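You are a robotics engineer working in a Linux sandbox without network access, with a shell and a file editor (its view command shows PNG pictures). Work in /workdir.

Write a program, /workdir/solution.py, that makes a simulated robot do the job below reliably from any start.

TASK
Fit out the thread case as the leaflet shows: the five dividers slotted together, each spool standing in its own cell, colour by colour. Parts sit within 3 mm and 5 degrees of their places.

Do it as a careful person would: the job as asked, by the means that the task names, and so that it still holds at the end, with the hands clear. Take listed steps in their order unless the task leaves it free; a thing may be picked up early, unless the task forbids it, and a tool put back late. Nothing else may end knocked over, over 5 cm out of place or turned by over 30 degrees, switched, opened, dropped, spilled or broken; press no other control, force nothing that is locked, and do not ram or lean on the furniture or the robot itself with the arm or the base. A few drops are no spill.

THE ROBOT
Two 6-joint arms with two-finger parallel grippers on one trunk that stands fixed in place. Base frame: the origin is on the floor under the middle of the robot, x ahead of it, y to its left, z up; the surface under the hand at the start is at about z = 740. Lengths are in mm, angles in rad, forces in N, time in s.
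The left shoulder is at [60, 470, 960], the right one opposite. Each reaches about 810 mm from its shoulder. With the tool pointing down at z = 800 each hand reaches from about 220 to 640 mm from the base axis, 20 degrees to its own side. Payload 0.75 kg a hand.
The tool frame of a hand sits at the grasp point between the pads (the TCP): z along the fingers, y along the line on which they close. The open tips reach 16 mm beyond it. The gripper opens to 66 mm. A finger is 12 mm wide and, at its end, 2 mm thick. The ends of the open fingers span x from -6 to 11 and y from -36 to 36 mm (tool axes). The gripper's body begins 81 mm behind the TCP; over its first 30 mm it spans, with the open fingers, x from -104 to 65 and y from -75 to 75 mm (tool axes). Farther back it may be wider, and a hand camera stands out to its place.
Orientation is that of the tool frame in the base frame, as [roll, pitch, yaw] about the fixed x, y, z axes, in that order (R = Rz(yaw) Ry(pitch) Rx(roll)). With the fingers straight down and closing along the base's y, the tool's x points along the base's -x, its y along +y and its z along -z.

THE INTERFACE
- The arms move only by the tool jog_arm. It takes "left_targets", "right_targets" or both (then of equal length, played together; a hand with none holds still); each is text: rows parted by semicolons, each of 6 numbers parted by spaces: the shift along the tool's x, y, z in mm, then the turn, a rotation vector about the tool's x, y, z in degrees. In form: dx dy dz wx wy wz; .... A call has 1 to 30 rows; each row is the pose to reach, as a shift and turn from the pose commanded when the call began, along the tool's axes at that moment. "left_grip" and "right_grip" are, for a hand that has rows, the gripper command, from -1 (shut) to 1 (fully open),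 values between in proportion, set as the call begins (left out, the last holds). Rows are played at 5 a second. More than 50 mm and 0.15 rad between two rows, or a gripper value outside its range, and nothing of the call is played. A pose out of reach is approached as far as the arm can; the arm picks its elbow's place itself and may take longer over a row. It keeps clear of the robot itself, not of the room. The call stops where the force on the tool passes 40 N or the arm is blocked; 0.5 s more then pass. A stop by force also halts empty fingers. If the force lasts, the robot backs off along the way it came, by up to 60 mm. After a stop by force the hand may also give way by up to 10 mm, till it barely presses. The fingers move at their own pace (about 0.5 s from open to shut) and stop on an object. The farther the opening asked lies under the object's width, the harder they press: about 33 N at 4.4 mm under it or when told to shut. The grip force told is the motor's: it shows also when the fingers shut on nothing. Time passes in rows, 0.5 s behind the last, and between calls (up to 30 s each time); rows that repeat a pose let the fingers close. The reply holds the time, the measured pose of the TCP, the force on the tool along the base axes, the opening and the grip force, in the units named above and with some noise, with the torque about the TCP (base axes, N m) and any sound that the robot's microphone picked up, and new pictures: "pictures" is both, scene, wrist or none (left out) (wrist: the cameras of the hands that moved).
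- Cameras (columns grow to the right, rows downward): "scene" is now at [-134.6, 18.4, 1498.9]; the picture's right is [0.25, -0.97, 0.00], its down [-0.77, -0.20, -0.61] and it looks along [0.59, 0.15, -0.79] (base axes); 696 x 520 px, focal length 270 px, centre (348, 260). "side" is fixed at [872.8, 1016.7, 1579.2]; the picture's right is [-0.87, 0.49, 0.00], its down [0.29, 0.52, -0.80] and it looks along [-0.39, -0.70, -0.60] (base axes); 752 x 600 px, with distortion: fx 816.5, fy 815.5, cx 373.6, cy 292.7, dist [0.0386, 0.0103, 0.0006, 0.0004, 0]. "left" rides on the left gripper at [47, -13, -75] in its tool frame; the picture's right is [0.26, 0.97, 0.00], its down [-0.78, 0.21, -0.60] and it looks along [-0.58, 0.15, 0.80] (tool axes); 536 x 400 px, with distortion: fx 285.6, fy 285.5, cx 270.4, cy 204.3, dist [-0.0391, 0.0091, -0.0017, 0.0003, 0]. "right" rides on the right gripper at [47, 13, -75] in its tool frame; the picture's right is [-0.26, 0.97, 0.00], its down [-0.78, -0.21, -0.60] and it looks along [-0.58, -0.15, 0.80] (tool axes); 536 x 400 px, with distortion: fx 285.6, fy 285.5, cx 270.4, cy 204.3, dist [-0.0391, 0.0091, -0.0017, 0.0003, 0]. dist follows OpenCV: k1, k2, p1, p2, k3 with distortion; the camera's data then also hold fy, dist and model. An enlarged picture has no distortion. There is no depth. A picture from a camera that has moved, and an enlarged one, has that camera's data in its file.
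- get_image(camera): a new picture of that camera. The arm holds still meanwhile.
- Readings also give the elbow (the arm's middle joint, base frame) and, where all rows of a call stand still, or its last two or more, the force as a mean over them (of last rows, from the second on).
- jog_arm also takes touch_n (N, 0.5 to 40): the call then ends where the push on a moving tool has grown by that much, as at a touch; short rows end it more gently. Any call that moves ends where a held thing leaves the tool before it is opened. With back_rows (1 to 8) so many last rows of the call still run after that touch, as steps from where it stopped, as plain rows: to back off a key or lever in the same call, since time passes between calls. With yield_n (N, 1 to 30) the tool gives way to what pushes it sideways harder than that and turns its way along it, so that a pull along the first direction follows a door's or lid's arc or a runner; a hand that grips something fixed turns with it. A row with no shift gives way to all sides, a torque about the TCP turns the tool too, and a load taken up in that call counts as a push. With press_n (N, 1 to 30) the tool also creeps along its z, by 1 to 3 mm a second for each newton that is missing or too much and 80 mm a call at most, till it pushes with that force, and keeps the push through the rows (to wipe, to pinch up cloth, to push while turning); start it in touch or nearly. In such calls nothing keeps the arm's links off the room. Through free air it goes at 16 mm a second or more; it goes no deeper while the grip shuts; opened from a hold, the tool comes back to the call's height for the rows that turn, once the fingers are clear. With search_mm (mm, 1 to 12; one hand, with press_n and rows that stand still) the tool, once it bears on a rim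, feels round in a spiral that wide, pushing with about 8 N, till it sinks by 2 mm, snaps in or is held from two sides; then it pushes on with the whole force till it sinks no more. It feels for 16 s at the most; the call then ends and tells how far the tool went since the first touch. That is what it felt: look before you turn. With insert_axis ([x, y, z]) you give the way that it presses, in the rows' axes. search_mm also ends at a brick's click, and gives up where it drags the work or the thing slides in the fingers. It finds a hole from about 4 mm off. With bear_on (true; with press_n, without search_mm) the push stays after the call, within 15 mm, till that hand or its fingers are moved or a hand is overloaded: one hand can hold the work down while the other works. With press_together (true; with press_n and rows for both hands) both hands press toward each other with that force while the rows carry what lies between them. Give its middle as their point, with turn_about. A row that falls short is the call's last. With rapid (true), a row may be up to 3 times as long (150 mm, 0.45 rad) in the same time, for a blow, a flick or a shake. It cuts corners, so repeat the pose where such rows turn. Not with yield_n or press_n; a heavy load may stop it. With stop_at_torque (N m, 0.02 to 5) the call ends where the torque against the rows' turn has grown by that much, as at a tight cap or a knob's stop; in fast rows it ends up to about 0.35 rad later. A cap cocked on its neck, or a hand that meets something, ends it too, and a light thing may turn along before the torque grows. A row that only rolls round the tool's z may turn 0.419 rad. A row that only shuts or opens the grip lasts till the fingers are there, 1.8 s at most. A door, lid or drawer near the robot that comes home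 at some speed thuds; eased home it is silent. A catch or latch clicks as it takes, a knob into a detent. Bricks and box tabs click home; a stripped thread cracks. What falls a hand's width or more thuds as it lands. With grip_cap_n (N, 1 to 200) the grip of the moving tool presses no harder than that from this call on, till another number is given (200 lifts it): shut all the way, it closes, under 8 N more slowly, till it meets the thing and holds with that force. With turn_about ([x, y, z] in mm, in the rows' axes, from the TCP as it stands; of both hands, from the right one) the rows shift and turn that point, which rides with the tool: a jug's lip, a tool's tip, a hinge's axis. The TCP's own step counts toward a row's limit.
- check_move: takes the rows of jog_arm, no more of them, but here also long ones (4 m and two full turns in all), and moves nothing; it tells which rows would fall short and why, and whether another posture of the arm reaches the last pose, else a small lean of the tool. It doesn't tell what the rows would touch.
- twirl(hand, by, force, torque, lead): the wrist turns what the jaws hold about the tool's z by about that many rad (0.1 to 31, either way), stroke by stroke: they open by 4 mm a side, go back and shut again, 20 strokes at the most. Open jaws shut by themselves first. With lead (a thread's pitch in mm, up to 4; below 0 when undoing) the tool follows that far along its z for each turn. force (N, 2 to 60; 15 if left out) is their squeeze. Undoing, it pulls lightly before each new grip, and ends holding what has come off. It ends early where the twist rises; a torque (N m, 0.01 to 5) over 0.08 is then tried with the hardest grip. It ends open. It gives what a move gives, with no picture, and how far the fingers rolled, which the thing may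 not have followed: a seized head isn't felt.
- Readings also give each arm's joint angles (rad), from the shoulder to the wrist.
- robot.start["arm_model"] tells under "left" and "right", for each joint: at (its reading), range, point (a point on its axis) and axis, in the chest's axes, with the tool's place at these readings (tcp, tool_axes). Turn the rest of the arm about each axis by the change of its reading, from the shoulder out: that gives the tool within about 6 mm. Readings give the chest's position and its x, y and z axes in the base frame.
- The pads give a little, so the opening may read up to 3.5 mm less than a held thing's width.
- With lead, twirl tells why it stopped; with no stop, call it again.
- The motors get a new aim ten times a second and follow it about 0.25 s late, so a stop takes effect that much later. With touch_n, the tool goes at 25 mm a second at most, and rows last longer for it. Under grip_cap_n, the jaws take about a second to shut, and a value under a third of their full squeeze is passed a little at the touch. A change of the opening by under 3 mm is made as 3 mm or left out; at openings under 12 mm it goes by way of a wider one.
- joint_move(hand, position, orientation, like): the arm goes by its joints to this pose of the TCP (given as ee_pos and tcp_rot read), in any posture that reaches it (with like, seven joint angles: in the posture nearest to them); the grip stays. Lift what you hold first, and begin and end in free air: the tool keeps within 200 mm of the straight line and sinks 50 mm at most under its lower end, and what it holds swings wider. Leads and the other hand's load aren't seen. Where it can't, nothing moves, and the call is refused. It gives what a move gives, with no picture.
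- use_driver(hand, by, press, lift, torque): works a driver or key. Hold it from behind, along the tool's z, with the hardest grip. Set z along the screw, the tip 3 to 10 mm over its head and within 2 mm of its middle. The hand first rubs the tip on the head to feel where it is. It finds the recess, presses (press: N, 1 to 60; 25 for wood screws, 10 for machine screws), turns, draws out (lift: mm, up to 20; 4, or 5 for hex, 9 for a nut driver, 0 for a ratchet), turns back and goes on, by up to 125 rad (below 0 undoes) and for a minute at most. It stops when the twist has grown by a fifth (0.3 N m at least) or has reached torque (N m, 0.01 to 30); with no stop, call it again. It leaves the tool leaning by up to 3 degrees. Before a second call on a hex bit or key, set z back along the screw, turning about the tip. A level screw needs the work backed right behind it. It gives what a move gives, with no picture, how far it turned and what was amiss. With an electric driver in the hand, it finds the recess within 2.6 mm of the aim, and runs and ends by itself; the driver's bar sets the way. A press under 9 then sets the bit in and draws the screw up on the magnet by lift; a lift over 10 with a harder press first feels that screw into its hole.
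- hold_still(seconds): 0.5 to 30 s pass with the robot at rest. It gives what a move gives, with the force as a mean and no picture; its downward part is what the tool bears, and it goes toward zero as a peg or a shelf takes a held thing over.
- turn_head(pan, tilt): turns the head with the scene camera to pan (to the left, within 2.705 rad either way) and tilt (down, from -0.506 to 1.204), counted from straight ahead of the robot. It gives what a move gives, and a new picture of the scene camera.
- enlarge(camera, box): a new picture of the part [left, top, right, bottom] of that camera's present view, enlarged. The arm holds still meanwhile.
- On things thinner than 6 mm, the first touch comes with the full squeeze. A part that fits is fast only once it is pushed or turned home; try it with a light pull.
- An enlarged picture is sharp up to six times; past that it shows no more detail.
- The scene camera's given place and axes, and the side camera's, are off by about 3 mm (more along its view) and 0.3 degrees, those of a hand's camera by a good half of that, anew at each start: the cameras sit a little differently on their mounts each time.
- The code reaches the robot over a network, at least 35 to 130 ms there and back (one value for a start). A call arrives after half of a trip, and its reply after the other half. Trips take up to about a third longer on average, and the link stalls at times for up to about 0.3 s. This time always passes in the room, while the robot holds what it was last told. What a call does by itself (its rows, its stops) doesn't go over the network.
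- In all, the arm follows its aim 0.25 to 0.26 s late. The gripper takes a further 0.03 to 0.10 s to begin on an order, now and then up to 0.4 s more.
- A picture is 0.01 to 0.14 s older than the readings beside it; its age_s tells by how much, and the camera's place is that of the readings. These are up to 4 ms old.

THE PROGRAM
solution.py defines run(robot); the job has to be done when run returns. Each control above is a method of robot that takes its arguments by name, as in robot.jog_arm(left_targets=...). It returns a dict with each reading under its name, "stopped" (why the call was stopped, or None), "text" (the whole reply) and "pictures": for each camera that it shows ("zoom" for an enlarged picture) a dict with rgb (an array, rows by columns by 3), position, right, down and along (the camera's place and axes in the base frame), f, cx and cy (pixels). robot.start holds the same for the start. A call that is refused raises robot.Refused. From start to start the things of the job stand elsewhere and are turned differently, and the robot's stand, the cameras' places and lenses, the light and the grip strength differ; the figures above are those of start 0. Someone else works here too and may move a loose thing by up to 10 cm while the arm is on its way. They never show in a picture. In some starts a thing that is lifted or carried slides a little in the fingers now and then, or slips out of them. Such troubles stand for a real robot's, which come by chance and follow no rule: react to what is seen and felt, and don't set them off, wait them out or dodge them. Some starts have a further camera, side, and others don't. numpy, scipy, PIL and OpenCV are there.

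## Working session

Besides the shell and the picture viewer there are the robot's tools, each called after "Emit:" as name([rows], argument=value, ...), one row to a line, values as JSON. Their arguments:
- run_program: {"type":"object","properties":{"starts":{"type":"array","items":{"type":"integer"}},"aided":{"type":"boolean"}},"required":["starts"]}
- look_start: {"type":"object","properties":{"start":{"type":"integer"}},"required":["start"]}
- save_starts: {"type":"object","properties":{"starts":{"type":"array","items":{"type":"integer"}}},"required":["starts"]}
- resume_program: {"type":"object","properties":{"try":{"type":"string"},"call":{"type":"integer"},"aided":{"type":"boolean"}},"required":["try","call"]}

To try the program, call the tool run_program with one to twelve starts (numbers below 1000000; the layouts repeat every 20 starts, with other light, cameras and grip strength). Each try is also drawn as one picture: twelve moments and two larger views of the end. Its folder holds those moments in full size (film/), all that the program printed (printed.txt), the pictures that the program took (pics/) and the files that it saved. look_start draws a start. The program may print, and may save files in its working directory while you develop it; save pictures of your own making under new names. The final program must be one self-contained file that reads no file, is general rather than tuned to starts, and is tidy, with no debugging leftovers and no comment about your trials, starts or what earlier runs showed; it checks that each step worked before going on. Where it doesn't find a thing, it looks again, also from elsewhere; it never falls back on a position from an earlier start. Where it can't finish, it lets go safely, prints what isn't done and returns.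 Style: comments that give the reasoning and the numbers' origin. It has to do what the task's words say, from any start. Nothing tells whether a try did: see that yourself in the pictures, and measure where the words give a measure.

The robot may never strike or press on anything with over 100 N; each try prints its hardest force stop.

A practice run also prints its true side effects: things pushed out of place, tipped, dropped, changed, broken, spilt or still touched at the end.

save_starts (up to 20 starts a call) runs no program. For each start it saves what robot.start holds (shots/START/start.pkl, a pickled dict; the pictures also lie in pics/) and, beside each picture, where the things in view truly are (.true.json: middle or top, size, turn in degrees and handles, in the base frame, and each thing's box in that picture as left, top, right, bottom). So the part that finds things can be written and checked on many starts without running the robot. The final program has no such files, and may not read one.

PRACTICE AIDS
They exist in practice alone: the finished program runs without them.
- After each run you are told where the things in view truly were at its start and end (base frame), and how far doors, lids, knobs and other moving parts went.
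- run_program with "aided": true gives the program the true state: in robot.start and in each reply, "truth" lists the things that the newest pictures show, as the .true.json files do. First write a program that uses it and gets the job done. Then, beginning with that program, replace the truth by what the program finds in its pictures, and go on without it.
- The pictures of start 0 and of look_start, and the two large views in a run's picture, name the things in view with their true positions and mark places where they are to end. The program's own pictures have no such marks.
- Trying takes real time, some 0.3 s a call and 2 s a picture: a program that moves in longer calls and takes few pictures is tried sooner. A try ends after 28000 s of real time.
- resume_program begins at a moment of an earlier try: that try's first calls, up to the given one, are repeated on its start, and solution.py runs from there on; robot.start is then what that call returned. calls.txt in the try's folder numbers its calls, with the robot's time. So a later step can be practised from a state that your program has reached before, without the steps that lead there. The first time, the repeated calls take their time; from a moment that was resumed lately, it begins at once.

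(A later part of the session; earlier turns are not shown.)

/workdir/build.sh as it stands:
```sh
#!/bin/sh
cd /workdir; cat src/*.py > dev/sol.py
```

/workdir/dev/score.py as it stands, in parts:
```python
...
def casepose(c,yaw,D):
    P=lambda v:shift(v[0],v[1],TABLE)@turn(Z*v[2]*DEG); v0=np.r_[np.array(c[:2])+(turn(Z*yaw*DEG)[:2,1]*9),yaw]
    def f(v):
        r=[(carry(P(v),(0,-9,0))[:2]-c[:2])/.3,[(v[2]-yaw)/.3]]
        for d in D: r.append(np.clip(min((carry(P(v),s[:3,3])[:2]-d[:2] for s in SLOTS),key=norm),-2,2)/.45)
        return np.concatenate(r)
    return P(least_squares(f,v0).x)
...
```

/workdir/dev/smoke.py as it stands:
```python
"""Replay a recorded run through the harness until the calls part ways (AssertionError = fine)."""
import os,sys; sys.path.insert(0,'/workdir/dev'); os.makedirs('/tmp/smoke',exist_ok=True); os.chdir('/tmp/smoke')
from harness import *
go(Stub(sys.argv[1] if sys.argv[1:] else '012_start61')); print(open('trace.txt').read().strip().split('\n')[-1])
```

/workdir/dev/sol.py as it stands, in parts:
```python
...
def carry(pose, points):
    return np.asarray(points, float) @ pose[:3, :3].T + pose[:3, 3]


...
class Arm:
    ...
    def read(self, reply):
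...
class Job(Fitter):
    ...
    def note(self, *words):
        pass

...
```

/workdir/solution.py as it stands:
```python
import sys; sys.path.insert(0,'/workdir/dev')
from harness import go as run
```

```bash
cd /workdir && cat src/g_job.py
```

```text
# ---------------------------------------------------------------------------------------------
# The dividers.
# ---------------------------------------------------------------------------------------------

# Where the parts belong, in the case's frame and in the leaflet's order.
SLOTS = ([shift(0, y, RIM - 15) for y in LONG_AT]
         + [shift(x, 0, RIM - 15) @ turn(Z * np.pi / 2) for x in SHORT_AT])
CELLS = [shift(PITCH * (k % 4 - 1.5), PITCH * (1 - k // 4), FLOOR) for k in range(12)]
THREAD = 33.6                       # a spool's diameter
LEANS = (0, 12, 22, 30, 36)         # leaning towards its shoulder, a hand reaches farther
BOTH_WAYS = np.array([np.eye(4), HALF_TURN])
PASSING = 4.0                       # the cost of passing a divider on to the other arm
DRAG = np.array([9, 9, 3, 0, 0, 0.25])      # the most to pull with: twice what the case needs


def slanted(half, forward, height, slant, aside=(0, 0)):
    """A divider in its slot's frame, placed by the lower corner of its leading (+x) end: that is
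    moved forward, and up to a height over the rim; slant is how much higher the other corner is,
    and aside moves each of the two sideways."""
    return (shift(half + forward, aside[0], 15 + height)
            @ turn(np.array([0, slant, aside[0] - aside[1]]) / (2 * half)) @ shift(-half, 0, 15))


def divider_grasps(divider):
    """Tool poses between a divider's middle notches, tips 20 mm under its upper edge, and their
    costs: the more the hand leans, the less its camera sees of the divider."""
    if isinstance(divider.on, Arm):
        return inv(divider.on.hold)[None], np.zeros(1)
    places = (-26, 26) if divider.shape.half[0] > 100 else (0,)
    return (np.array([shift(along, 0, 11) @ tilted(tilt) for along in places for tilt in LEANS]),
            (np.array(LEANS * len(places)) / 30) ** 2)


class Fitter(Mover):
    placed = False                  # whether the case stands where it is to be filled and left

    def plan_slot(self, arm, divider, slot, grasp):
        """The cost of putting a divider into a slot with a grasp, and which way round."""
        slots = self.case.pose @ slot @ BOTH_WAYS
        start = arm.strain(slots @ slanted(divider.shape.half[0], -10, 22, 26) @ grasp)
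        cost, way = self.best(arm, slots @ grasp, 12, 35, [divider], start / 2)
        return cost, slot @ BOTH_WAYS[way or 0]

    def plan_divider(self, arm, divider, slot):
        """The cost of the best way to bring a divider to a slot, and the pose that takes it."""
        plans = []
        for grasp, extra in zip(*divider_grasps(divider)):
            picks = divider.pose @ BOTH_WAYS @ grasp
            cost, way = (0, 0) if divider is arm.held else self.best(arm, picks, 4 + GAPE, 50, [divider])
            plans.append((extra + cost + self.plan_slot(arm, divider, slot, grasp)[0], picks[way or 0]))
        return min(plans, key=by_score)

    def open_slots(self):
        """The dividers still to go in, each with a slot. Those of a kind are alike, so whichever
        is at hand goes first. The slots nearest the rack stay open longest, for passing on."""
        dividers = [divider for divider in self.dividers if divider.slot is None]
        dividers.sort(key=lambda one: (one.name, one.on not in self.arms, one.on is self.rack))
        shoulder = (inv(self.case.pose) @ self.nearest(self.rack.middle).root)[:3, 3]
        slots = [slot for slot in SLOTS if all(one.slot is not slot for one in self.dividers)]
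        slots.sort(key=lambda slot: (slot[1, 0], -norm(slot[:3, 3] - shoulder)))
        return list(zip(dividers, slots))

    def plan_passage(self, arm, divider, slot):
        """As plan_divider, and the slot to go to: that one, or else a nearer one from which the
        other arm can take the divider on."""
        direct = (*self.plan_divider(arm, divider, slot), slot)
        near = [near for one, near in self.open_slots() if one.name == divider.name][-1]
        if direct[0] < PASSING or near is slot:
            return direct
        cost, tool = self.plan_divider(arm, divider, near)
        waiting = Body(divider.name, divider.shape, self.case.pose @ near)
        cost += PASSING + self.plan_divider(self.other(arm), waiting, slot)[0]
        return min(direct, (cost, tool, near), key=by_score)

    def slot_in(self, arm, slot):
        """A groove leaves half a millimetre of play, less than the arm can hold. So the ends go
        in one by one, each swaying a little under a light push until it finds its groove."""
        divider = arm.held
        half = divider.shape.half[0]

        def tool(*place):
            return self.case.pose @ slot @ slanted(half, *place) @ inv(arm.hold)

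        def corners(wide=False):
            """The two lower corners: how far forward of and beside their places, and above the rim."""
            self.look(arm, self.case, divider, wide=wide)
            ends = np.array([(half, 0, -15), (-half, 0, -15)])
            return (carry(inv(self.case.pose @ slot) @ divider.pose, ends) - ends - 30 * Z).T

        def push(forward, down=0):
            return np.r_[forward * (self.case.pose @ slot)[:3, 0] - down * Z, 0, 0, 0]

        def circling(stage, rounds):
            """The share of the way, and two offsets that go round, wider with each try."""
            tries[stage] += 1
            angles = np.arange(1, 6 * rounds + 1) * np.pi / 3
            return zip(angles / angles[-1], *(1 + tries[stage]) * np.array([np.sin(angles), np.cos(angles)]))

        tries = collections.Counter()
        self.go(arm, tool(-10, 22, 26))
        forward, aside, height = corners(wide=True)
        while height.max() > -27.5 and tries["down"] < 5:
            if max(tries.values(), default=0) > 5:
                raise Trouble(f"the {divider.name} does not go into its grooves")
            if height[0] > -3 or abs(aside).max() > 6 or forward[0] < -14:
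                # Dip the leading corner into the case, short of the wall.
                tries["dip"] += 1
                if height.min() < 0:
                    arm.line(raised(arm.pose, 4 - height.min()), 6)
                arm.settle(tool(-10, 5, 26), 2)
                corners()
                arm.settle(tool(-9, -8, 26), 2)
            elif height[1] < -4.5 and abs(aside[1]) < 2.5:
                # Both ends are in. At a slant of 8 mm it would wedge, so level it and go by steps.
                top = height.max()
                arm.trace([tool(along * (share < 1) / 2, max(top - 13 * share, -30), 0, (across / 2,) * 2)
                           for share, across, along in circling("down", 3)], push=push(0, tries["down"] / 2))
            elif forward[0] > -2.5:
                # The leading end is in. Bring the other close over its groove, then feel for that.
                arm.line(tool(0, -8, 12), 6, push=push(1))
                off = corners()[1, 1]
                arm.trace([tool(0, -8, 11 - 11 * share, (0, (1 - share / 2) * 1.4 * across - off))
                           for share, across, _ in circling("rear", 4)], push=push(1))
            else:
                arm.settle(tool(-9, -8, 26), 1.2)
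                arm.trace([tool(-8 + 6.5 * share, -8, 26, (across, across))
                           for share, across, _ in circling("front", 3)], push=push(0.6))
            forward, aside, height = corners()
        self.let_go(arm, 9, 45)
        if corners()[2].max() > -28:
            raise Trouble(f"the {divider.name} is not right down")

    def case_places(self, distances, angles):
        """Poses of the case at these distances from its home, turned by these angles."""
        return np.array([twisted(self.home, np.r_[way[:3, 0] * distance, Z * angle * DEG])
                         for distance in distances for way in turns(15, stop=360) for angle in angles])

    def case_room(self, goal):
        """The least room that the case has on its straight way to a pose."""
        twist, outline = twist_to(goal, self.case.pose), self.case.shape.outline(Z, 14)[0]
        outline = outline[(abs(outline[:, :2]) >= OUTER).any(1)]
        points = np.vstack([carry(twisted(self.case.pose, share * twist), outline) for share in (0.4, 0.7, 1)])
        return min(-self.table.distance(points).max() + 15, points[:, 0].min() - 200,
                   *(body.distance(points).min() for body in self.bodies
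                     if body not in self.with_load(self.case)))

    def drag(self, goal):
        """Slide the case to a pose by a grip on its wall."""
        start, twist = self.case.pose, twist_to(goal, self.case.pose)
        if norm(twist * (1, 1, 1, 100, 100, 100)) < 10:
            return
        walls = [shift(x, 82) for x in (-78, -26, 26, 78)]
        walls += [shift(108, y) @ turn(Z * np.pi / 2) for y in SHORT_AT]
        grips = np.array([side @ wall @ way @ shift(z=RIM - 4) @ tilted(tilt)
                          for side in BOTH_WAYS for wall in walls for way in BOTH_WAYS for tilt in LEANS])
        # A pull that misses the middle by d turns the case by d / (80 mm)^2 for each mm it goes.
        miss = (np.cross(grips[:, :3, 3] @ start[:3, :3].T, twist[:3])[:, 2] - 80 ** 2 * twist[5]) / (norm(twist[:3]) + 10)
        plans = [(*self.best(arm, start @ grips, 12 + GAPE, 50, (), (miss / 25) ** 2 + self.effort(arm, goal @ grips, 50)), arm)
                 for arm in self.arms if not arm.held]
        _, number, arm = min(plans, key=by_score)
        if number is None:
            raise Trouble("the case's wall is out of reach")
        self.acquaint(arm)
        self.take(arm, self.case, self.case.pose @ grips[number], 12, 50)
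        start, twist = self.case.pose, twist_to(goal, self.case.pose)
        grip, push = inv(start) @ arm.pose, TOUCHING
        for share in (*np.linspace(0, 1, 3 + int(norm(twist[:3]) / 10))[1:], 1, 1):
            aim = twisted(start, share * twist) @ grip
            arm.line(aim, push=push)
            # The hand gives about 6 mm to a newton, so this finds the friction in a few steps.
            push = np.clip(push + twist_to(aim, arm.pose) * (0.13, 0.13, 0.06, 0, 0, 4), -DRAG, DRAG)
            self.put(self.case, twisted(start, twist_to(arm.pose @ inv(grip), start) * (1, 1, 0, 0, 0, 1)))
        arm.follow([arm.q] * 3, push=TOUCHING)
        self.let_go(arm, GAPE, 50)
        self.look(arm, self.case, wide=True)

    def free_places(self, places, costs):
        """The numbers of the places that the case can be slid to, the cheapest first."""
        return (k for k in np.argsort(costs) if np.isfinite(costs[k]) and self.case_room(places[k]) > 15)

    def fetch_case(self, arm, pairs):
        """Draw the case to where the arm can bring each of these dividers to its slot with ease."""
        start = self.case.pose
        self.placed = False
        places = self.case_places((18, 32, 60, 85, 110, 140, 170, 200), (0, -12, 12, -25, 25, -40, 40))
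        twists = np.array([twist_to(place, self.home) for place in places])
        away = norm(twists[:, :3], axis=1)
        costs = away / 70 + abs(twists[:, 5]) * 6 + 2 * (away > 40)
        rough = costs.copy()
        for _, kind in itertools.groupby(pairs, key=lambda pair: pair[0].name):
            dividers, slots = zip(*kind)
            grasps, extra = divider_grasps(dividers[-1])
            tools = ((places[:, None] @ slots)[:, :, None] @ BOTH_WAYS)[:, :, :, None] @ grasps
            own, onward = ((self.effort(one, tools, 50) + extra).min((2, 3)).T
                           for one in (arm, self.other(arm)))
            rough += np.minimum(own, own.min(0) + PASSING + onward).sum(0)
        best = (np.inf, None)
        for k in itertools.islice(self.free_places(places, rough), 20):
            if rough[k] < best[0]:
                self.put(self.case, places[k])
                best = min(best, (costs[k] + sum(self.plan_passage(arm, *pair)[0] for pair in pairs), k),
                           key=by_score)
                self.put(self.case, start)
        if best[1] is None:
            raise Trouble("the case cannot be brought within reach")
        self.drag(places[best[1]])

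    def at_home(self, pose):
        """The case is to end within 50 mm and 30 degrees of where it stood; this keeps a margin."""
        away = twist_to(pose, self.home)
        return norm(away[:3]) < 42 and abs(away[5]) < 23 * DEG

    def return_case(self):
        """Slide the case back home by the shortest way that leaves all cells within reach. A hand
        that leans by 20 degrees reaches 660 mm from its shoulder."""
        places = np.r_[[self.case.pose], self.case_places((0, 15, 28, 37), (0, -9, 9, -18, 18))]
        cells = (places[:, None] @ CELLS)[..., :2, 3]
        reach = np.min([norm(cells - arm.root[:2, 3], axis=2) for arm in self.arms], 0).max(1)
        costs = [norm(twist_to(place, self.case.pose) * (1, 1, 1, 0, 0, 150))
                 + norm(twist_to(place, self.home) * (1, 1, 1, 0, 0, 100)) ** 2 / 40
                 if self.at_home(place) else np.inf for place in places]
        costs += np.maximum(reach - 660, 0) ** 2 / 10 + 30 * (np.arange(len(places)) > 0)
        self.drag(next((places[k] for k in self.free_places(places, costs)), self.home))
        self.placed = self.at_home(self.case.pose)

    def pick_flat(self, divider):
        """Take a fallen divider by its two long edges, the fingertips down on what it lies on."""
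        places = np.array([-26, 26, -78, 78] if divider.shape.half[0] > 100 else [-58, 58])
        tools = divider.pose @ [side @ shift(x) @ turn(X * np.pi / 2) @ shift(z=16) @ way @ DOWN
                                for x in places for side in BOTH_WAYS for way in BOTH_WAYS]
        _, number, arm = min(((*self.best(arm, tools, 40, 60, [divider], np.repeat(places / 60, 4) ** 2), arm)
                              for arm in self.arms), key=by_score)
        if number is None:
            raise Trouble(f"the {divider.name} cannot be taken as it lies")
        self.acquaint(self.other(arm))
        self.acquaint(arm)
        self.pick(arm, divider, tools[number] @ shift(z=3), 30, 60, 10)

    def hand_over(self, divider):
        """The other hand takes a divider that is held by its edges by the faces. The two meet at
        right angles, each leaning by 45 degrees."""
        giver, taker = divider.on, self.other(divider.on)
        along = -np.sign(inv(giver.hold)[0, 3]) * 26 * (divider.shape.half[0] > 100)
        grasps = shift(along, 0, 11) @ BOTH_WAYS @ DOWN
        meetings = np.array([shift(x, y, TABLE + 160) @ yaw @ turn(X * roll * DEG) for x in (340, 410, 480)
                             for y in (-60, 0, 60) for yaw in turns(15, stop=360) for roll in (45, -45)])
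        extra = np.repeat(self.effort(giver, meetings @ inv(giver.hold), 60), 2)
        _, number = self.best(taker, np.concatenate(meetings[:, None] @ grasps), 30, 60, [divider], extra)
        if number is None:
            raise Trouble(f"the hands cannot meet to pass the {divider.name}")
        self.go(giver, meetings[number // 2] @ inv(giver.hold))
        self.look(giver, divider, wide=True)
        self.pick(taker, divider, divider.pose @ grasps[number % 2], 4, 60, 26)

    def arm_for(self, divider, slot):
        if divider.on in self.arms:
            return divider.on
        arm = self.nearest(divider.middle)
        if self.ground(divider.middle) is not self.case:
            return arm
        return min(arm, self.other(arm), key=lambda one: self.plan_divider(one, divider, slot)[0])

    def fit_divider(self):
        divider, slot = self.open_slots()[0]
        if divider.on not in self.arms and (divider.on is not self.rack or divider.missed):
            self.search(divider)
            if lean(divider.pose) > 50 * DEG:
                self.pick_flat(divider)
        if divider.on in self.arms and divider.on.grip > 15:
            self.hand_over(divider)
        arm = self.arm_for(divider, slot)
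        self.acquaint(arm)
        # An empty case is easiest to move, so that is the time to see to all five.
        pairs = [pair for pair in self.open_slots() if pair[0] is divider
                 or pair[0].on is self.rack and self.arm_for(*pair) is arm]
        wanted, limit = (pairs, 3.5) if len(pairs) == len(SLOTS) and not arm.held else (pairs[:1], 14)
        if any(self.plan_passage(arm, *pair)[0] > limit for pair in wanted):
            self.fetch_case(arm, pairs)
        slot = self.open_slots()[0][1]
        cost, tool, goal = self.plan_passage(arm, divider, slot)
        if np.isinf(cost):
            raise Trouble(f"the {divider.name} or its slot is out of reach")
        if not arm.held:
            self.pick(arm, divider, tool, 4, 50)
        self.slot_in(arm, self.plan_slot(arm, divider, goal, inv(arm.hold))[1])
        if goal is slot:
            divider.slot = slot
```

```bash
cd /workdir && cat src/h_job.py; cat dev/harness.py dev/ed.py dev/resurvey.py dev/see.py
```

```text
# ---------------------------------------------------------------------------------------------
# The spools, and the job as a whole.
# ---------------------------------------------------------------------------------------------

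# Grasps across the thread, by the angle between the fingers and the spool's axis. From above they
# take it high up, which keeps them out of the cell; from the side they take it at the middle and
# with their tips, which keeps them off the table.
ANGLES = np.outer((0, 12, 21, 28, 35, 41, 42, 50, 70, 90, 105, 120), (1, -1)).ravel()[1:]
STEEP = np.digitize(abs(ANGLES), (42, 55))
AROUND = np.array(turns(10, stop=360))
SPOOL_GRASPS = np.array([AROUND @ shift(z=(50, 38, 30)[kind]) @ tilted(angle) @ shift(z=(0, -2, -9)[kind])
                         for angle, kind in zip(ANGLES, STEEP)])
NARROW = 12.0                       # how much wider than a spool the fingers open where room is short
GAPES = np.where(STEEP == 2, NARROW, GAPE)


def uneven(tools):
    """The cost of having one finger lower than the other."""
    return (tools[..., 2, 1] / 0.2) ** 2


class Job(Fitter):
    checked = False                 # whether the case was gone over since the last spool went in

    def free_spots(self, spool, rests):
        """Poses in which a spool could be left for a moment, each with a cost for being hemmed in."""
        points = TopView.grid(np.arange(270, 560, 30), np.arange(-570, 571, 30)).reshape(-1, 3) + Z * TABLE
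        on_board = (abs(carry(inv(self.board.pose), points)[:, :2]) < self.board.shape.half[:2] - 25).all(1)
        points[on_board] += Z * PLANK
        room = np.min([np.where(on_board & (body is self.board), np.inf, body.distance(points + 4 * Z))
                       for body in self.bodies if body is not spool] + [-self.table.distance(points)], 0)
        return [(shift(*point) @ rest, (45 / gap) ** 2)
                for point, gap in zip(points, room) for rest in rests if gap > 32 + 12 * lean(rest)]

    def plan_way(self, spool, goal, spots):
        """The cheapest way to the goal, straight or by way of one of the spots; with no goal, to
        any spot from which the spool can be stood up. The room for the hand takes long to work
        out, so that is done only for the grasps of whichever way is the cheapest so far."""
        places = np.array([spool.pose, spool.pose if goal is None else goal] + [pose for pose, _ in spots])
        tools = places[:, None, None] @ SPOOL_GRASPS
        costs = np.stack([(self.effort(arm, tools, 70) + uneven(tools)).min(2) for arm in self.arms], 1)
        if goal is None:
            costs[1] = np.where(STEEP < 2, 0, np.inf)
        detours, checked = np.array([np.inf, np.inf if goal is None else 0] + [2 + cost for _, cost in spots]), {}
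        while True:
            there, onward = costs[0] + costs, costs + costs[1]
            onward[1] = 0
            total = there.min((1, 2)) + onward.min((1, 2)) + detours
            place = total.argmin()
            first, second = (np.unravel_index(leg[place].argmin(), leg.shape[1:]) for leg in (there, onward))
            needed = [(0, *first), (place, *first)] + [(place, *second), (1, *second)] * int(place > 1)
            needed = [key for key in needed if key not in checked and (key[0] != 1 or goal is not None)]
            if np.isinf(total[place]):
                return (np.inf,)
            if not needed:
                self.note(spool.name, first[0], ANGLES[first[1]], total[place].round(1), "" if place == 1 else places[place][:2, 3].round(), "L" * int(lean(places[place])))
                return there[place].min(), self.arms[first[0]], tools[0, first[1], checked[0, *first]], GAPES[first[1]], places[place]
            for key in needed:
                costs[key], checked[key] = self.best(self.arms[key[1]], tools[key[::2]],
                                                     THREAD + (NARROW if key[0] == 1 else GAPES[key[2]]), 70,
                                                     [spool], uneven(tools[key[::2]]))

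    def plan_spool(self, spool, goal):
        """The arm, the pose that takes the spool, and where to put it: straight into its cell, or
        else, to be taken anew, upright or at least lying at a better place."""
        cost, *plan = self.plan_way(spool, goal, self.free_spots(spool, [np.eye(4)]))
        if cost > (11 if spool.source is None else CRAMPED) and lean(spool.pose) > FALLEN:
            cost, *plan = self.plan_way(spool, None, self.free_spots(spool, turns(45, stop=360) @ LYING))
        if np.isinf(cost):
            raise Trouble(f"the {spool.name} or its cell is out of reach")
        return plan

    def plan_held(self, arm, goal):
        """Where a spool that is in the hand already can go as it is held: best into its cell."""
        spots = [(goal, -12)] + self.free_spots(arm.held, [np.eye(4), *turns(45, stop=360) @ LYING])
        tools = np.array([pose for pose, _ in spots])[:, None] @ AROUND @ inv(arm.hold)
        extra = uneven(tools) + np.c_[[cost + 5 * lean(pose) for pose, cost in spots]]
        _, number = self.best(arm, np.concatenate(tools), THREAD + 7, 72, (), extra.ravel())
        if number is None:
            raise Trouble(f"the {arm.held.name} cannot be set down as it is held")
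        return spots[number // len(AROUND)][0]

    def note(self, *words):
        pass

    def set_down(self, arm, place):
        """Lower the held spool onto a place, centre it just above, and let go."""
        spool, base = arm.held, self.ground(carry(place, arm.held.shape.middle)) or self.table
        wanted = (self.case, spool) if base is self.case else (spool,)
        tools = place @ AROUND @ inv(arm.hold)
        _, number, gape = min(((*self.best(arm, tools, THREAD + gape, 72, (), uneven(tools) + 24 / gape), gape)
                               for gape in (GAPE, NARROW, 7)), key=by_score)
        if number is None:
            raise Trouble(f"the {spool.name} cannot be set down as it is held")
        place = inv(base.pose) @ place @ AROUND[number]

        def tool(height):
            return shift(z=height) @ base.pose @ place @ inv(arm.hold)

        self.go(arm, tool(72))
        self.look(arm, *wanted, wide=True)
        arm.settle(tool(40), 3)
        arm.settle(tool(9), 3)
        self.look(arm, *wanted)
        within = 1.1 if base is self.case else 4
        for _ in range(4):
            arm.settle(tool(2), within, 6)
            self.look(arm, *wanted)
            off = spool.middle - carry(base.pose @ place, spool.shape.middle)
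            if norm(off[:2]) < within and off[2] < 4:
                break
        self.let_go(arm, gape + 1, 60)
        spool.pose = shift(*off[:2]) @ base.pose @ place
        self.measure(arm, spool)

    def misfit(self, spool):
        """How far a spool's foot or top is from where it belongs."""
        if spool.pose is None or spool.on is not self.case:
            return np.inf
        ends, cell = np.outer((0, SPOOL_HEIGHT), Z), CELLS[self.spools.index(spool)]
        return norm(carry(inv(self.case.pose @ cell) @ spool.pose, ends) - ends, axis=1).max()

    def measure(self, arm, *spools):
        """Look at spools; those within the task's 3 mm, less the measuring error, are seated."""
        for spool in spools:
            spool.slot = None
        self.look(arm, *spools, *[self.case] * (spools[0].on is self.case))
        for spool in spools:
            if self.misfit(spool) < 2.3:
                spool.slot = inv(self.case.pose) @ spool.pose

    def inspect(self, *spools):
        middle = np.mean([spool.middle for spool in spools], 0)
        arm = self.nearest(middle)
        self.acquaint(arm)
        if not self.view(arm, middle, 190) and not self.view(arm, middle, 260):
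            raise Trouble(f"the {spools[0].name} is too far off to be measured")
        self.measure(arm, *spools)

    def check_case(self):
        """A finger may have nudged a neighbour: measure all spools anew, half the case at a time."""
        for side in (-1, 1):
            self.inspect(*(spool for spool, cell in zip(self.spools, CELLS) if cell[0, 3] * side > 0))
        self.checked = True

    def fit_spool(self, spool, cell):
        self.acquaint(self.nearest(self.board.middle))
        if spool.on not in self.arms and (spool.pose is None or lean(spool.pose) > FALLEN or spool.missed):
            self.search(spool)
        if self.misfit(spool) < 6:                  # nearly right: measure again before meddling
            self.inspect(spool)
            if spool.slot is not None:
                return
        self.checked = False
        if spool.on in self.arms:
            arm, place = spool.on, self.plan_held(spool.on, self.case.pose @ cell)
        else:
            arm, tool, gape, place = self.plan_spool(spool, self.case.pose @ cell)
            self.pick(arm, spool, tool, THREAD, 70, gape)
        self.set_down(arm, self.case.pose @ cell if self.ground(place[:3, 3]) is self.case else place)

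    def steps(self):
        """What is left to do, in the leaflet's order: each a name, a method and its arguments."""
        for number in range(sum(divider.slot is not None for divider in self.dividers), len(SLOTS)):
            yield f"slot in {self.dividers[number].name} {number + 1}", self.fit_divider
        if not self.placed:
            yield "put the case back", self.return_case
        for spool, cell in zip(self.spools, CELLS):
            if spool.slot is None:
                yield f"stand the {spool.name} in its cell", self.fit_spool, spool, cell
        if not self.checked:
            yield "check the case", self.check_case

    def withdraw(self):
        """Take the hands out of whatever they were at; what they still hold stays in them."""
        for arm in self.arms:
            if norm(arm.goal - arm.rest) > 0.01:
                arm.follow([arm.q] * 3, push=TOUCHING)
                if arm.held and arm.width < arm.grip - 2:
                    arm.held.pose = arm.held.on = arm.held = None
                if arm.held:
                    arm.line(raised(arm.pose, max(0, TABLE + 130 - arm.pose[2, 3])), strict=False)
                else:
                    self.let_go(arm, 10, max(0, TABLE + 120 - arm.pose[2, 3]))
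                    self.park(arm)

    def put_back(self):
        """Set down what a hand still holds where it was taken."""
        for arm in self.arms:
            if arm.held:
                self.go(arm, raised(arm.held.source @ inv(arm.hold), 60))
                arm.line(arm.held.source @ inv(arm.hold), 8, push=TOUCHING)
                self.let_go(arm, GAPE, 60)

    def work(self):
        """Go through the steps. After any mishap the hands draw back and the table is looked over."""
        tries, lost = collections.Counter(), True
        while step := next(self.steps(), None):
            name, method, *arguments = step
            if tries[name] == 10:
                print("Not done:", "; ".join(step[0] for step in self.steps()))
                break
            try:
                if lost:
                    self.withdraw()
                    self.survey()
                    lost = False
                    continue
                method(*arguments)
            except (Trouble, self.robot.Refused) as trouble:
                print(f"While trying to {name}: {trouble}")
                lost = True
            tries[name] += 1
        for finish in (self.put_back, self.withdraw):
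            with contextlib.suppress(Trouble, self.robot.Refused):
                finish()


def run(robot):
    Job(robot).work()
"""Runs the real Job with logging: trace.txt, log.pkl (calls), states.pkl (before each look/survey/step)."""
from redo import *
from basic import Rec
import traceback, builtins
def snap(o,r):
    f=io.BytesIO()
    class P(pickle.Pickler):
        def persistent_id(s,x):
            if x is r: return 'r'
            if isinstance(x,np.ndarray):
                if x.size>100000: return 'big'
                for i,sl in enumerate(SLOTS):
                    if x is sl: return 'slot%d'%i
    P(f).dump(o); return f.getvalue()
G=types.SimpleNamespace()
def P(*a): print('[%d]'%G.r.n,*a,file=G.f,flush=True)
def f1(v): return ' '.join('%.1f'%x for x in np.ravel(v))
def rel(J,b):
    L=inv(J.case.pose)@b.pose
    if b in J.spools:
        c=min(CELLS,key=lambda c:norm((c-L)[:2,3])); L=inv(c)@L
        return 'cell(%s|%s)'%(f1(L[:3,3]),f1(L[:2,2]/DEG)) if norm(L[:2,3])<40 else 'at(%s|%.0f)'%(f1(b.middle),lean(b.pose)/DEG)
    if b in J.dividers:
        h=b.shape.half[0]; e=np.array([(h,0,-15),(-h,0,-15)])
        C=min((carry(inv(s@w)@L,e)-e-30*Z for s in SLOTS for w in BOTH_WAYS),key=lambda c:norm(c[:,:2]))
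        return 'slot(%s|%s|%.1f)'%(f1(C[0]),f1(C[1]),L[2,1]/DEG) if norm(C[:,:2])<40 else ''
    return 'at(%s %.1f)'%(f1(b.pose[:2,3]),heading(b.pose[:3,0])/DEG) if b is J.case else ''
def traced(name,keep):
    def f(s,*a,**k):
        if keep: pickle.dump((G.r.n,name,snap((s.__dict__,a,k),G.r)),G.s); G.s.flush()
        if name!='look': P(name.upper(),'t=%.0f'%G.r.t,*[getattr(x,'name',getattr(x,'side','')) for x in a])
        try: return getattr(Job,name)(s,*a,**k)
        finally:
            if name=='look' and FITS and len(FITS[-1].looks)==2:
                fit=FITS[-1]; (w,parts),(h,_)=fit.looks; arm=a[0]; sp=lambda *k:'%.0f/%d'%(100*fit.support(*k)[0],fit.support(*k)[1])
                bad=[b.name for b in parts if b not in a and sum((~e.crease).sum() for e in fit.edges if e.body is b)>25 and fit.support(b)[0]<.25]
                P('  r%.0f'%fit.reach0,'w'+sp(None,w),'m%.1f'%norm(fit.freedoms[0].moved[:3]),*[b.name[:4]+' '+sp(b,w)+' '+sp(b,h)+' '+rel(s,b) for b in a[1:]],
                  'hold(%s|%.1f)'%(f1(carry(arm.hold,arm.held.shape.middle)),np.arctan2(arm.hold[0,2],-arm.hold[2,2])/DEG) if arm.held else '',*(['BAD',bad] if bad else []))
            if name=='survey': P('  missing',[b.name for b in (*s.dividers,*s.spools) if b.pose is None],'lying',[b.name for b in s.spools+s.dividers if b.pose is not None and lean(b.pose)>.2])
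    return f
class T(Job):
    def note(s,*a): P('NOTE',*a)
for n in 'look survey fit_divider fit_spool return_case search withdraw'.split(): setattr(T,n,traced(n,True))
for n in 'take slot_in set_down drag hand_over inspect'.split(): setattr(T,n,traced(n,False))
_settle=Arm.settle
def settle(s,pose,*a,**k):
    n=G.r.n; offs=[]; tr=s.trace
    def t(*a,**k): r=tr(*a,**k); offs.append(norm(twist_to(pose,s.pose)*(1,1,.6,60,60,60))); return r
    s.trace=t
    try: _settle(s,pose,*a,**k)
    finally:
        del s.trace; G.offs.append(offs)
        if offs and (max(offs)>9 or offs[-1]>3): P('  SETTLE',f1(offs))
def begin(robot):
    Arm.settle=settle; G.offs=[]
    G.r=Rec(robot); G.f=open('trace.txt','w'); G.s=open('states.pkl','wb'); G.t=time.time(); sol.print=lambda *a:P('!!',*a)
def go(robot,action=None):
    begin(robot)
    try: J=T(G.r); (action or T.work)(J)
    except Exception as e: P('!!',traceback.format_exc()); print(repr(e))
    P('END t=%.0f cpu %.0f real %.0f'%(G.r.t,time.process_time(),time.time()-G.t),'offs',f1(np.percentile([o[0] for o in G.offs if o]+[0],(50,90,100))))
def resume(robot,run,call,action=None):
    begin(robot); st=[s for s in states(run) if s[0]==call and s[1]!='look'][0]
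    try: J,a,k=restore(st,G.r,T); (action or (lambda J,*a:getattr(J,st[1])(*a)))(J,*a)
    except Exception as e: P('!!',traceback.format_exc()); print(repr(e))
    P('END t=%.0f cpu %.0f real %.0f'%(G.r.t,time.process_time(),time.time()-G.t))
def edit(p,*pairs):
    p='/workdir/src/'+p; s=open(p).read()
    for a,b in pairs:
        assert s.count(a)==1,(p,a,s.count(a)); s=s.replace(a,b)
    open(p,'w').write(s)
def method(p,name,new):
    """replace a whole method or function"""
    import re
    p='/workdir/src/'+p; s=open(p).read()
    m=re.search(r'^( *)def '+name+r'\(.*?(?=\n\n\1[^ \n]|\n\n\n|\n*\Z)',s,re.S|re.M); assert m,name
    open(p,'w').write(s[:m.start()]+new.strip('\n')+s[m.end():] if new else s[:m.start()-2]+s[m.end():])
"""resurvey.py run call name [-p]: redo the survey (or search) that began at that call, printing the tests of one body"""
from redo import *
import glob
run,n,want=sys.argv[1],int(sys.argv[2]),sys.argv[3]
T=Room.test; PICS=[]
def test(s,b,p,*r):
    a=b.middle; v=T(s,b,p,*r); PICS[:]=p
    if b.name.startswith(want): print(a.round().astype(int),'->',b.middle.round().astype(int),'L%d'%(heading(b.pose[:3,2])/DEG) if lean(b.pose)>.3 else '',round(v,2),end=' | ')
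    return v
Room.test=test
r=Stub(run); st=[s for s in states(run) if s[0]==n and s[1] in('survey','search')][0]
J,a,k=restore(st,r)
try: getattr(J,st[1])(*a)
except (Trouble,AssertionError) as e: print(e)
print('\nmissing',[b.name for b in (*J.dividers,*J.spools) if b.pose is None])
if '-p' in sys.argv:
    for f in glob.glob('/workdir/v/*.png'): os.remove(f)
    parts=[b for b in J.bodies if b is not DECK]
    fit=Fit([(p,parts) for p in PICS],J.bodies,[sliding([b],.1,.1) for b in parts],1)
    sheet([draw(p,fit.edges,1) for p in PICS],2,'/workdir/v/a.png')
"""see.py run call... : redo the looks that ended at these calls and draw them into v/a.png"""
from redo import *
from harness import rel
import glob
for f in glob.glob('/workdir/v/*.png'): os.remove(f)
args=[a for a in sys.argv[1:] if a[0]!='-']; run=args[0]; r=Stub(run); S={s[0]+2:s for s in states(run) if s[1]=='look'}; ims=[]
for n in map(int,args[1:]):
    J,a,k=restore(S[n],r)
    try: J.look(*a,**k)
    except Trouble as e: print(e)
    fit=FITS[-1]; print(n,*[(b.name,round(fit.support(b)[0],2),rel(J,b)) for b in a[1:]])
    im=show(fit,1.3 if '-w' in sys.argv else 1.0); ims.append(im[:,:697] if '-w' in sys.argv else im); cv2.putText(ims[-1],str(n),(4,16),0,.6,(0,255,255),2)
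sheet(ims,2 if '-w' in sys.argv else 1,'/workdir/v/a.png')
```

```bash
cd /workdir && cat > final.sh <<'EOF'
#!/bin/sh
# solution.py = the self-contained program (without the note hook)
cd /workdir; ./build.sh
python3 - <<'P'
import re
s=open('dev/sol.py').read()
s=re.sub(r'\n *self\.note\(.*','',s); s=s.replace('    def note(self, *words):\n        pass\n\n','')
assert 'note(' not in s
open('solution.py','w').write(s.rstrip('\n')+'\n')
P
python3 -c "import solution" && wc -l solution.py
EOF
cat > stub.sh <<'EOF'
#!/bin/sh
cd /workdir; ./build.sh; printf "import sys; sys.path.insert(0,'/workdir/dev')\nfrom harness import go as run\n" > solution.py
EOF
chmod +x final.sh stub.sh; ./final.sh; python3 dev/smoke.py 2>&1 | tail -2
```

```text
1896 solution.py
AssertionError((54, 'jog_arm', 'enlarge'))
[53] END t=80 cpu 12 real 12 offs 2.2 5.6 8.3
```

Emit:
run_program(starts=[101,102])

```text
start 101: the program ran to its end; ended at 1062 s after 747 calls; force stops 0; side effects: none; picture: runs/015_start101/film.png
truly, at the start (base frame, mm): thread case middle [373.0, 58.0, 761.0], turned -18.0 degrees; long divider middle [466.0, 482.0, 763.0], turned -22.0 degrees; long divider middle [412.0, 348.0, 763.0], turned -22.0 degrees; short divider middle [453.0, 448.0, 763.0], turned -22.0 degrees; short divider middle [439.0, 415.0, 763.0], turned -22.0 degrees; short divider middle [426.0, 382.0, 763.0], turned -22.0 degrees; cotton spool middle [434.0, -200.0, 778.0], turned -90.0 degrees; cotton spool middle [298.0, -268.0, 778.0], turned -90.0 degrees; cotton spool middle [536.0, -136.0, 778.0], turned -115.0 degrees; cotton spool middle [366.0, -200.0, 778.0], turned -90.0 degrees; cotton spool middle [592.0, -270.0, 770.0], turned -63.0 degrees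; cotton spool middle [298.0, -132.0, 778.0], turned -90.0 degrees; cotton spool middle [366.0, -268.0, 778.0], turned -90.0 degrees; cotton spool middle [502.0, -200.0, 778.0], turned -90.0 degrees; cotton spool middle [366.0, -132.0, 778.0], turned -90.0 degrees; cotton spool middle [434.0, -132.0, 778.0], turned -90.0 degrees
truly, at the end (base frame, mm): thread case middle [375.0, 73.0, 761.0], turned -19.0 degrees; long divider middle [370.0, 56.0, 767.0], turned -19.0 degrees; long divider middle [386.0, 106.0, 767.0], turned -19.0 degrees; short divider middle [427.0, 65.0, 767.0], turned -109.0 degrees; short divider middle [378.0, 81.0, 767.0], turned -109.0 degrees; short divider middle [329.0, 97.0, 767.0], turned -109.0 degrees; cotton spool middle [320.0, 156.0, 782.0], turned -129.0 degrees; cotton spool middle [370.0, 139.0, 782.0], turned -90.0 degrees; cotton spool middle [418.0, 123.0, 782.0], turned 86.0 degrees; cotton spool middle [469.0, 105.0, 782.0], turned 1.0 degrees; cotton spool middle [305.0, 106.0, 782.0], turned -2.0 degrees; cotton spool middle [353.0, 89.0, 782.0], turned -168.0 degrees; cotton spool middle [402.0, 73.0, 782.0], turned -8.0 degrees; cotton spool middle [452.0, 56.0, 782.0], turned -9.0 degrees; cotton spool middle [287.0, 57.0, 782.0], turned 82.0 degrees; cotton spool middle [337.0, 42.0, 782.0], turned -9.0 degrees

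start 102: the program ran to its end; ended at 1155 s after 832 calls; force stops 0; side effects: none; picture: runs/015_start102/film.png
truly, at the start (base frame, mm): thread case middle [427.0, 96.0, 761.0], turned 177.0 degrees; long divider middle [430.0, 446.0, 763.0], turned 32.0 degrees; long divider middle [506.0, 324.0, 763.0], turned 32.0 degrees; short divider middle [449.0, 416.0, 763.0], turned 32.0 degrees; short divider middle [468.0, 385.0, 763.0], turned 32.0 degrees; short divider middle [487.0, 354.0, 763.0], turned 32.0 degrees; cotton spool middle [481.0, -201.0, 778.0], turned -87.0 degrees; cotton spool middle [349.0, -277.0, 778.0], turned -87.0 degrees; cotton spool middle [575.0, -97.0, 778.0], turned 140.0 degrees; cotton spool middle [413.0, -205.0, 778.0], turned -87.0 degrees; cotton spool middle [553.0, -266.0, 778.0], turned -87.0 degrees; cotton spool middle [347.0, -113.0, 778.0], turned 39.0 degrees; cotton spool middle [417.0, -273.0, 778.0], turned -87.0 degrees; cotton spool middle [549.0, -198.0, 778.0], turned -87.0 degrees; cotton spool middle [410.0, -137.0, 778.0], turned -87.0 degrees; cotton spool middle [478.0, -134.0, 778.0], turned -87.0 degrees
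truly, at the end (base frame, mm): thread case middle [418.0, 105.0, 761.0], turned 178.0 degrees; long divider middle [418.0, 122.0, 767.0], turned -2.0 degrees; long divider middle [417.0, 70.0, 767.0], turned 178.0 degrees; short divider middle [366.0, 98.0, 767.0], turned -92.0 degrees; short divider middle [417.0, 96.0, 767.0], turned -92.0 degrees; short divider middle [469.0, 93.0, 767.0], turned 88.0 degrees; cotton spool middle [493.0, 41.0, 782.0], turned 31.0 degrees; cotton spool middle [441.0, 43.0, 782.0], turned 22.0 degrees; cotton spool middle [390.0, 43.0, 782.0], turned 141.0 degrees; cotton spool middle [337.0, 46.0, 782.0], turned 11.0 degrees; cotton spool middle [495.0, 93.0, 782.0], turned -9.0 degrees; cotton spool middle [444.0, 94.0, 782.0], turned 150.0 degrees; cotton spool middle [392.0, 97.0, 782.0], turned -178.0 degrees; cotton spool middle [340.0, 98.0, 782.0], turned -9.0 degrees; cotton spool middle [497.0, 144.0, 782.0], turned 21.0 degrees; cotton spool middle [444.0, 147.0, 782.0], turned -80.0 degrees
```

View /workdir/runs/015_start101/film.png

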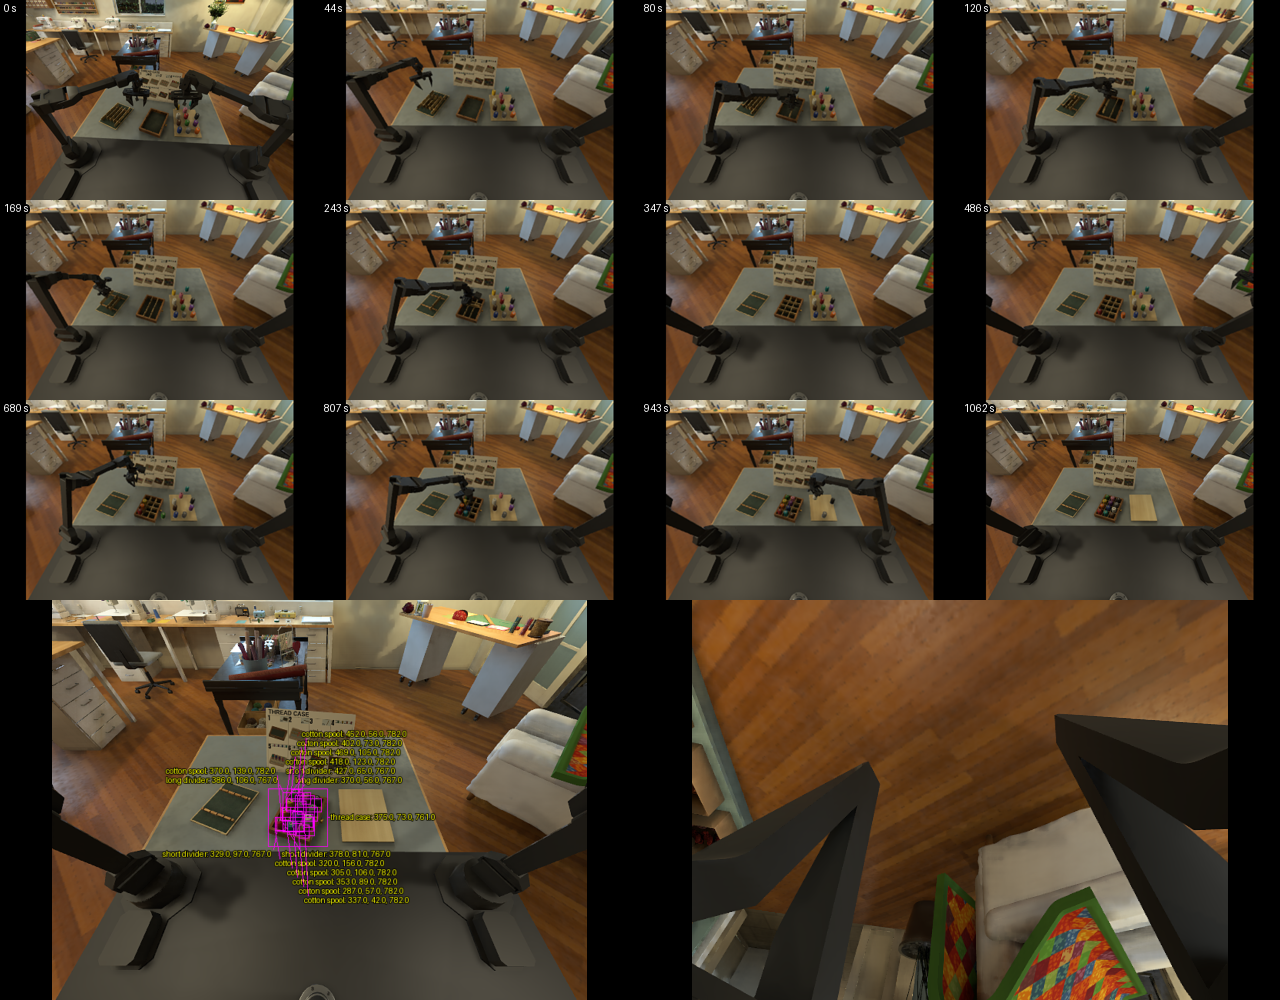

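```bash
cd /workdir && cat runs/015_start10[12]/printed.txt; ls runs/015_start101 | head; cat dev/score.py
```

```text
calls.txt
film
film.png
pics
printed.txt
solution.py
"""score.py run... (aided runs): true errors of the parts at the end, against the program's own last estimates"""
from redo import *
from scipy.optimize import least_squares
def truths(run): return [(l[0],l[3]['truth']) for l in load(run) if isinstance(l[3],dict) and l[3].get('truth')]
def casepose(c,yaw,D):
    P=lambda v:shift(v[0],v[1],TABLE)@turn(Z*v[2]*DEG); v0=np.r_[np.array(c[:2])+(turn(Z*yaw*DEG)[:2,1]*9),yaw]
    def f(v):
        r=[(carry(P(v),(0,-9,0))[:2]-c[:2])/.3,[(v[2]-yaw)/.3]]
        for d in D: r.append(np.clip(min((carry(P(v),s[:3,3])[:2]-d[:2] for s in SLOTS),key=norm),-2,2)/.45)
        return np.concatenate(r)
    return P(least_squares(f,v0).x)
if __name__=='__main__':
  for run in sys.argv[1:]:
    T=[t for n,t in truths(run) if len(t)==16][-1]; C=casepose(T[0]['centre'],T[0]['yaw'],[t['centre'] for t in T[1:6]])
    E=np.array([carry(inv(C@c),t['centre'])-Z*30 for t,c in zip(T[6:],CELLS)])
    J,_,_=restore(states(run)[-1],types.SimpleNamespace())
    M=np.array([(inv(J.case.pose@c)@s.pose)[:3,3] if s.pose is not None else np.full(3,np.nan) for s,c in zip(J.spools,CELLS)])
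    f=lambda v:' '.join('%.1f'%x for x in v)
    print(run,'div z',[int(t['centre'][2])-767 for t in T[1:6]],'true',f(norm(E,axis=1)),'| est',f(norm(M,axis=1)),'| diff',f(norm(E-M[:10],axis=1)))
```

```bash
cd /workdir && ls runs/015_start101/film | head -30; cat > dev/sc2.py <<'EOF'
"""sc2.py: lines on stdin 'start cx cy yaw  10 divider xy  20 spool xy' -> true errors"""
from score import *
for l in sys.stdin:
    v=np.array(l.split(),float); assert len(v)==34,len(v)
    D=v[4:14].reshape(5,2); S=v[14:].reshape(10,2); C=casepose(v[1:3],v[3],D)
    print(int(v[0]),'div %.1f'%max(min(norm(carry(C,s[:3,3])[:2]-d) for s in SLOTS) for d in D),'spools',' '.join('%.1f'%norm(carry(C,c[:3,3])[:2]-s) for c,s in zip(CELLS,S)))
EOF
cd dev; python3 sc2.py <<'EOF'
101 375 73 -19 370 56 386 106 427 65 378 81 329 97 320 156 370 139 418 123 469 105 305 106 353 89 402 73 452 56 287 57 337 42
102 418 105 178 418 122 417 70 366 98 417 96 469 93 493 41 441 43 390 43 337 46 495 93 444 94 392 97 340 98 497 144 444 147
EOF
grep -n "SEARCH\|!!\|NOTE\|FIT_SPOOL\|missing" ../runs/014_start87/trace.txt | sed -n 1,80p | cut -c1-120
```

```text
00_0s.png
01_44s.png
02_80s.png
03_120s.png
04_169s.png
05_243s.png
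06_347s.png
07_486s.png
08_680s.png
09_807s.png
10_943s.png
11_1062s.png
101 div 0.8 spools 0.9 0.3 1.4 0.9 1.0 0.5 0.6 0.4 0.6 1.9
102 div 1.0 spools 0.4 0.5 2.0 1.1 0.4 1.0 0.5 1.0 0.9 1.5
3:[16]   missing ['orange spool'] lying ['grey spool']
59:[193] SEARCH t=291 short divider
113:[376] FIT_SPOOL t=561 red spool 
114:[376] NOTE red spool 1 12 1.7  
124:[405] FIT_SPOOL t=604 orange spool 
125:[405] SEARCH t=604 orange spool
138:[449] !! While trying to stand the orange spool in its cell: the orange spool is not to be found
141:[456]   missing [] lying ['orange spool', 'grey spool']
142:[456] FIT_SPOOL t=730 orange spool 
143:[456] SEARCH t=730 orange spool
145:[459] NOTE orange spool 1 -105 5.8 [ 510. -540.] L
156:[489] FIT_SPOOL t=772 orange spool 
157:[489] SEARCH t=772 orange spool
159:[492] NOTE orange spool 1 -41 7.4  
170:[522] FIT_SPOOL t=819 yellow spool 
171:[522] NOTE yellow spool 1 12 1.6  
181:[549] FIT_SPOOL t=856 green spool 
182:[549] NOTE green spool 1 12 1.7  
192:[576] FIT_SPOOL t=898 teal spool 
193:[576] NOTE teal spool 1 12 1.7  
203:[605] FIT_SPOOL t=944 blue spool 
204:[605] NOTE blue spool 1 12 1.7  
215:[642] FIT_SPOOL t=986 purple spool 
216:[642] NOTE purple spool 1 12 1.6  
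226:[668] FIT_SPOOL t=1022 pink spool 
227:[668] NOTE pink spool 1 -12 1.6  
237:[697] FIT_SPOOL t=1062 brown spool 
238:[697] NOTE brown spool 1 12 1.7  
248:[722] FIT_SPOOL t=1097 white spool 
249:[722] NOTE white spool 1 12 1.7  
259:[749] FIT_SPOOL t=1134 grey spool 
260:[749] SEARCH t=1134 grey spool
271:[785] NOTE grey spool 1 105 109.9 [ 459. -591.] L
274:[788] !! While trying to stand the grey spool in its cell: the grey spool is not where it was expected
277:[795]   missing [] lying ['grey spool']
278:[795] FIT_SPOOL t=1253 grey spool 
279:[795] SEARCH t=1253 grey spool
293:[842] !! While trying to stand the grey spool in its cell: the grey spool is not to be found
296:[849]   missing [] lying ['grey spool']
297:[849] FIT_SPOOL t=1395 grey spool 
298:[849] SEARCH t=1395 grey spool
312:[896] !! While trying to stand the grey spool in its cell: the grey spool is not to be found
315:[903]   missing [] lying ['grey spool']
316:[903] FIT_SPOOL t=1535 grey spool 
317:[903] SEARCH t=1535 grey spool
331:[950] !! While trying to stand the grey spool in its cell: the grey spool is not to be found
334:[957]   missing [] lying ['grey spool']
335:[957] FIT_SPOOL t=1677 grey spool 
336:[957] SEARCH t=1677 grey spool
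347:[993] NOTE grey spool 1 105 95.1 [ 459. -591.] L
349:[993] !! While trying to stand the grey spool in its cell: the right arm has no clear way
352:[1000]   missing [] lying ['grey spool']
353:[1000] FIT_SPOOL t=1790 grey spool 
354:[1000] SEARCH t=1790 grey spool
365:[1036] !! While trying to stand the grey spool in its cell: the grey spool or its cell is out of reach
368:[1043]   missing [] lying ['grey spool']
369:[1043] FIT_SPOOL t=1903 grey spool 
370:[1043] SEARCH t=1903 grey spool
373:[1049] NOTE grey spool 1 -105 5.6 [ 459. -591.] L
383:[1075] FIT_SPOOL t=1954 grey spool 
384:[1075] SEARCH t=1954 grey spool
386:[1078] NOTE grey spool 1 -41 7.5  
396:[1104] FIT_SPOOL t=2005 black spool 
397:[1104] NOTE black spool 1 12 1.7  
```

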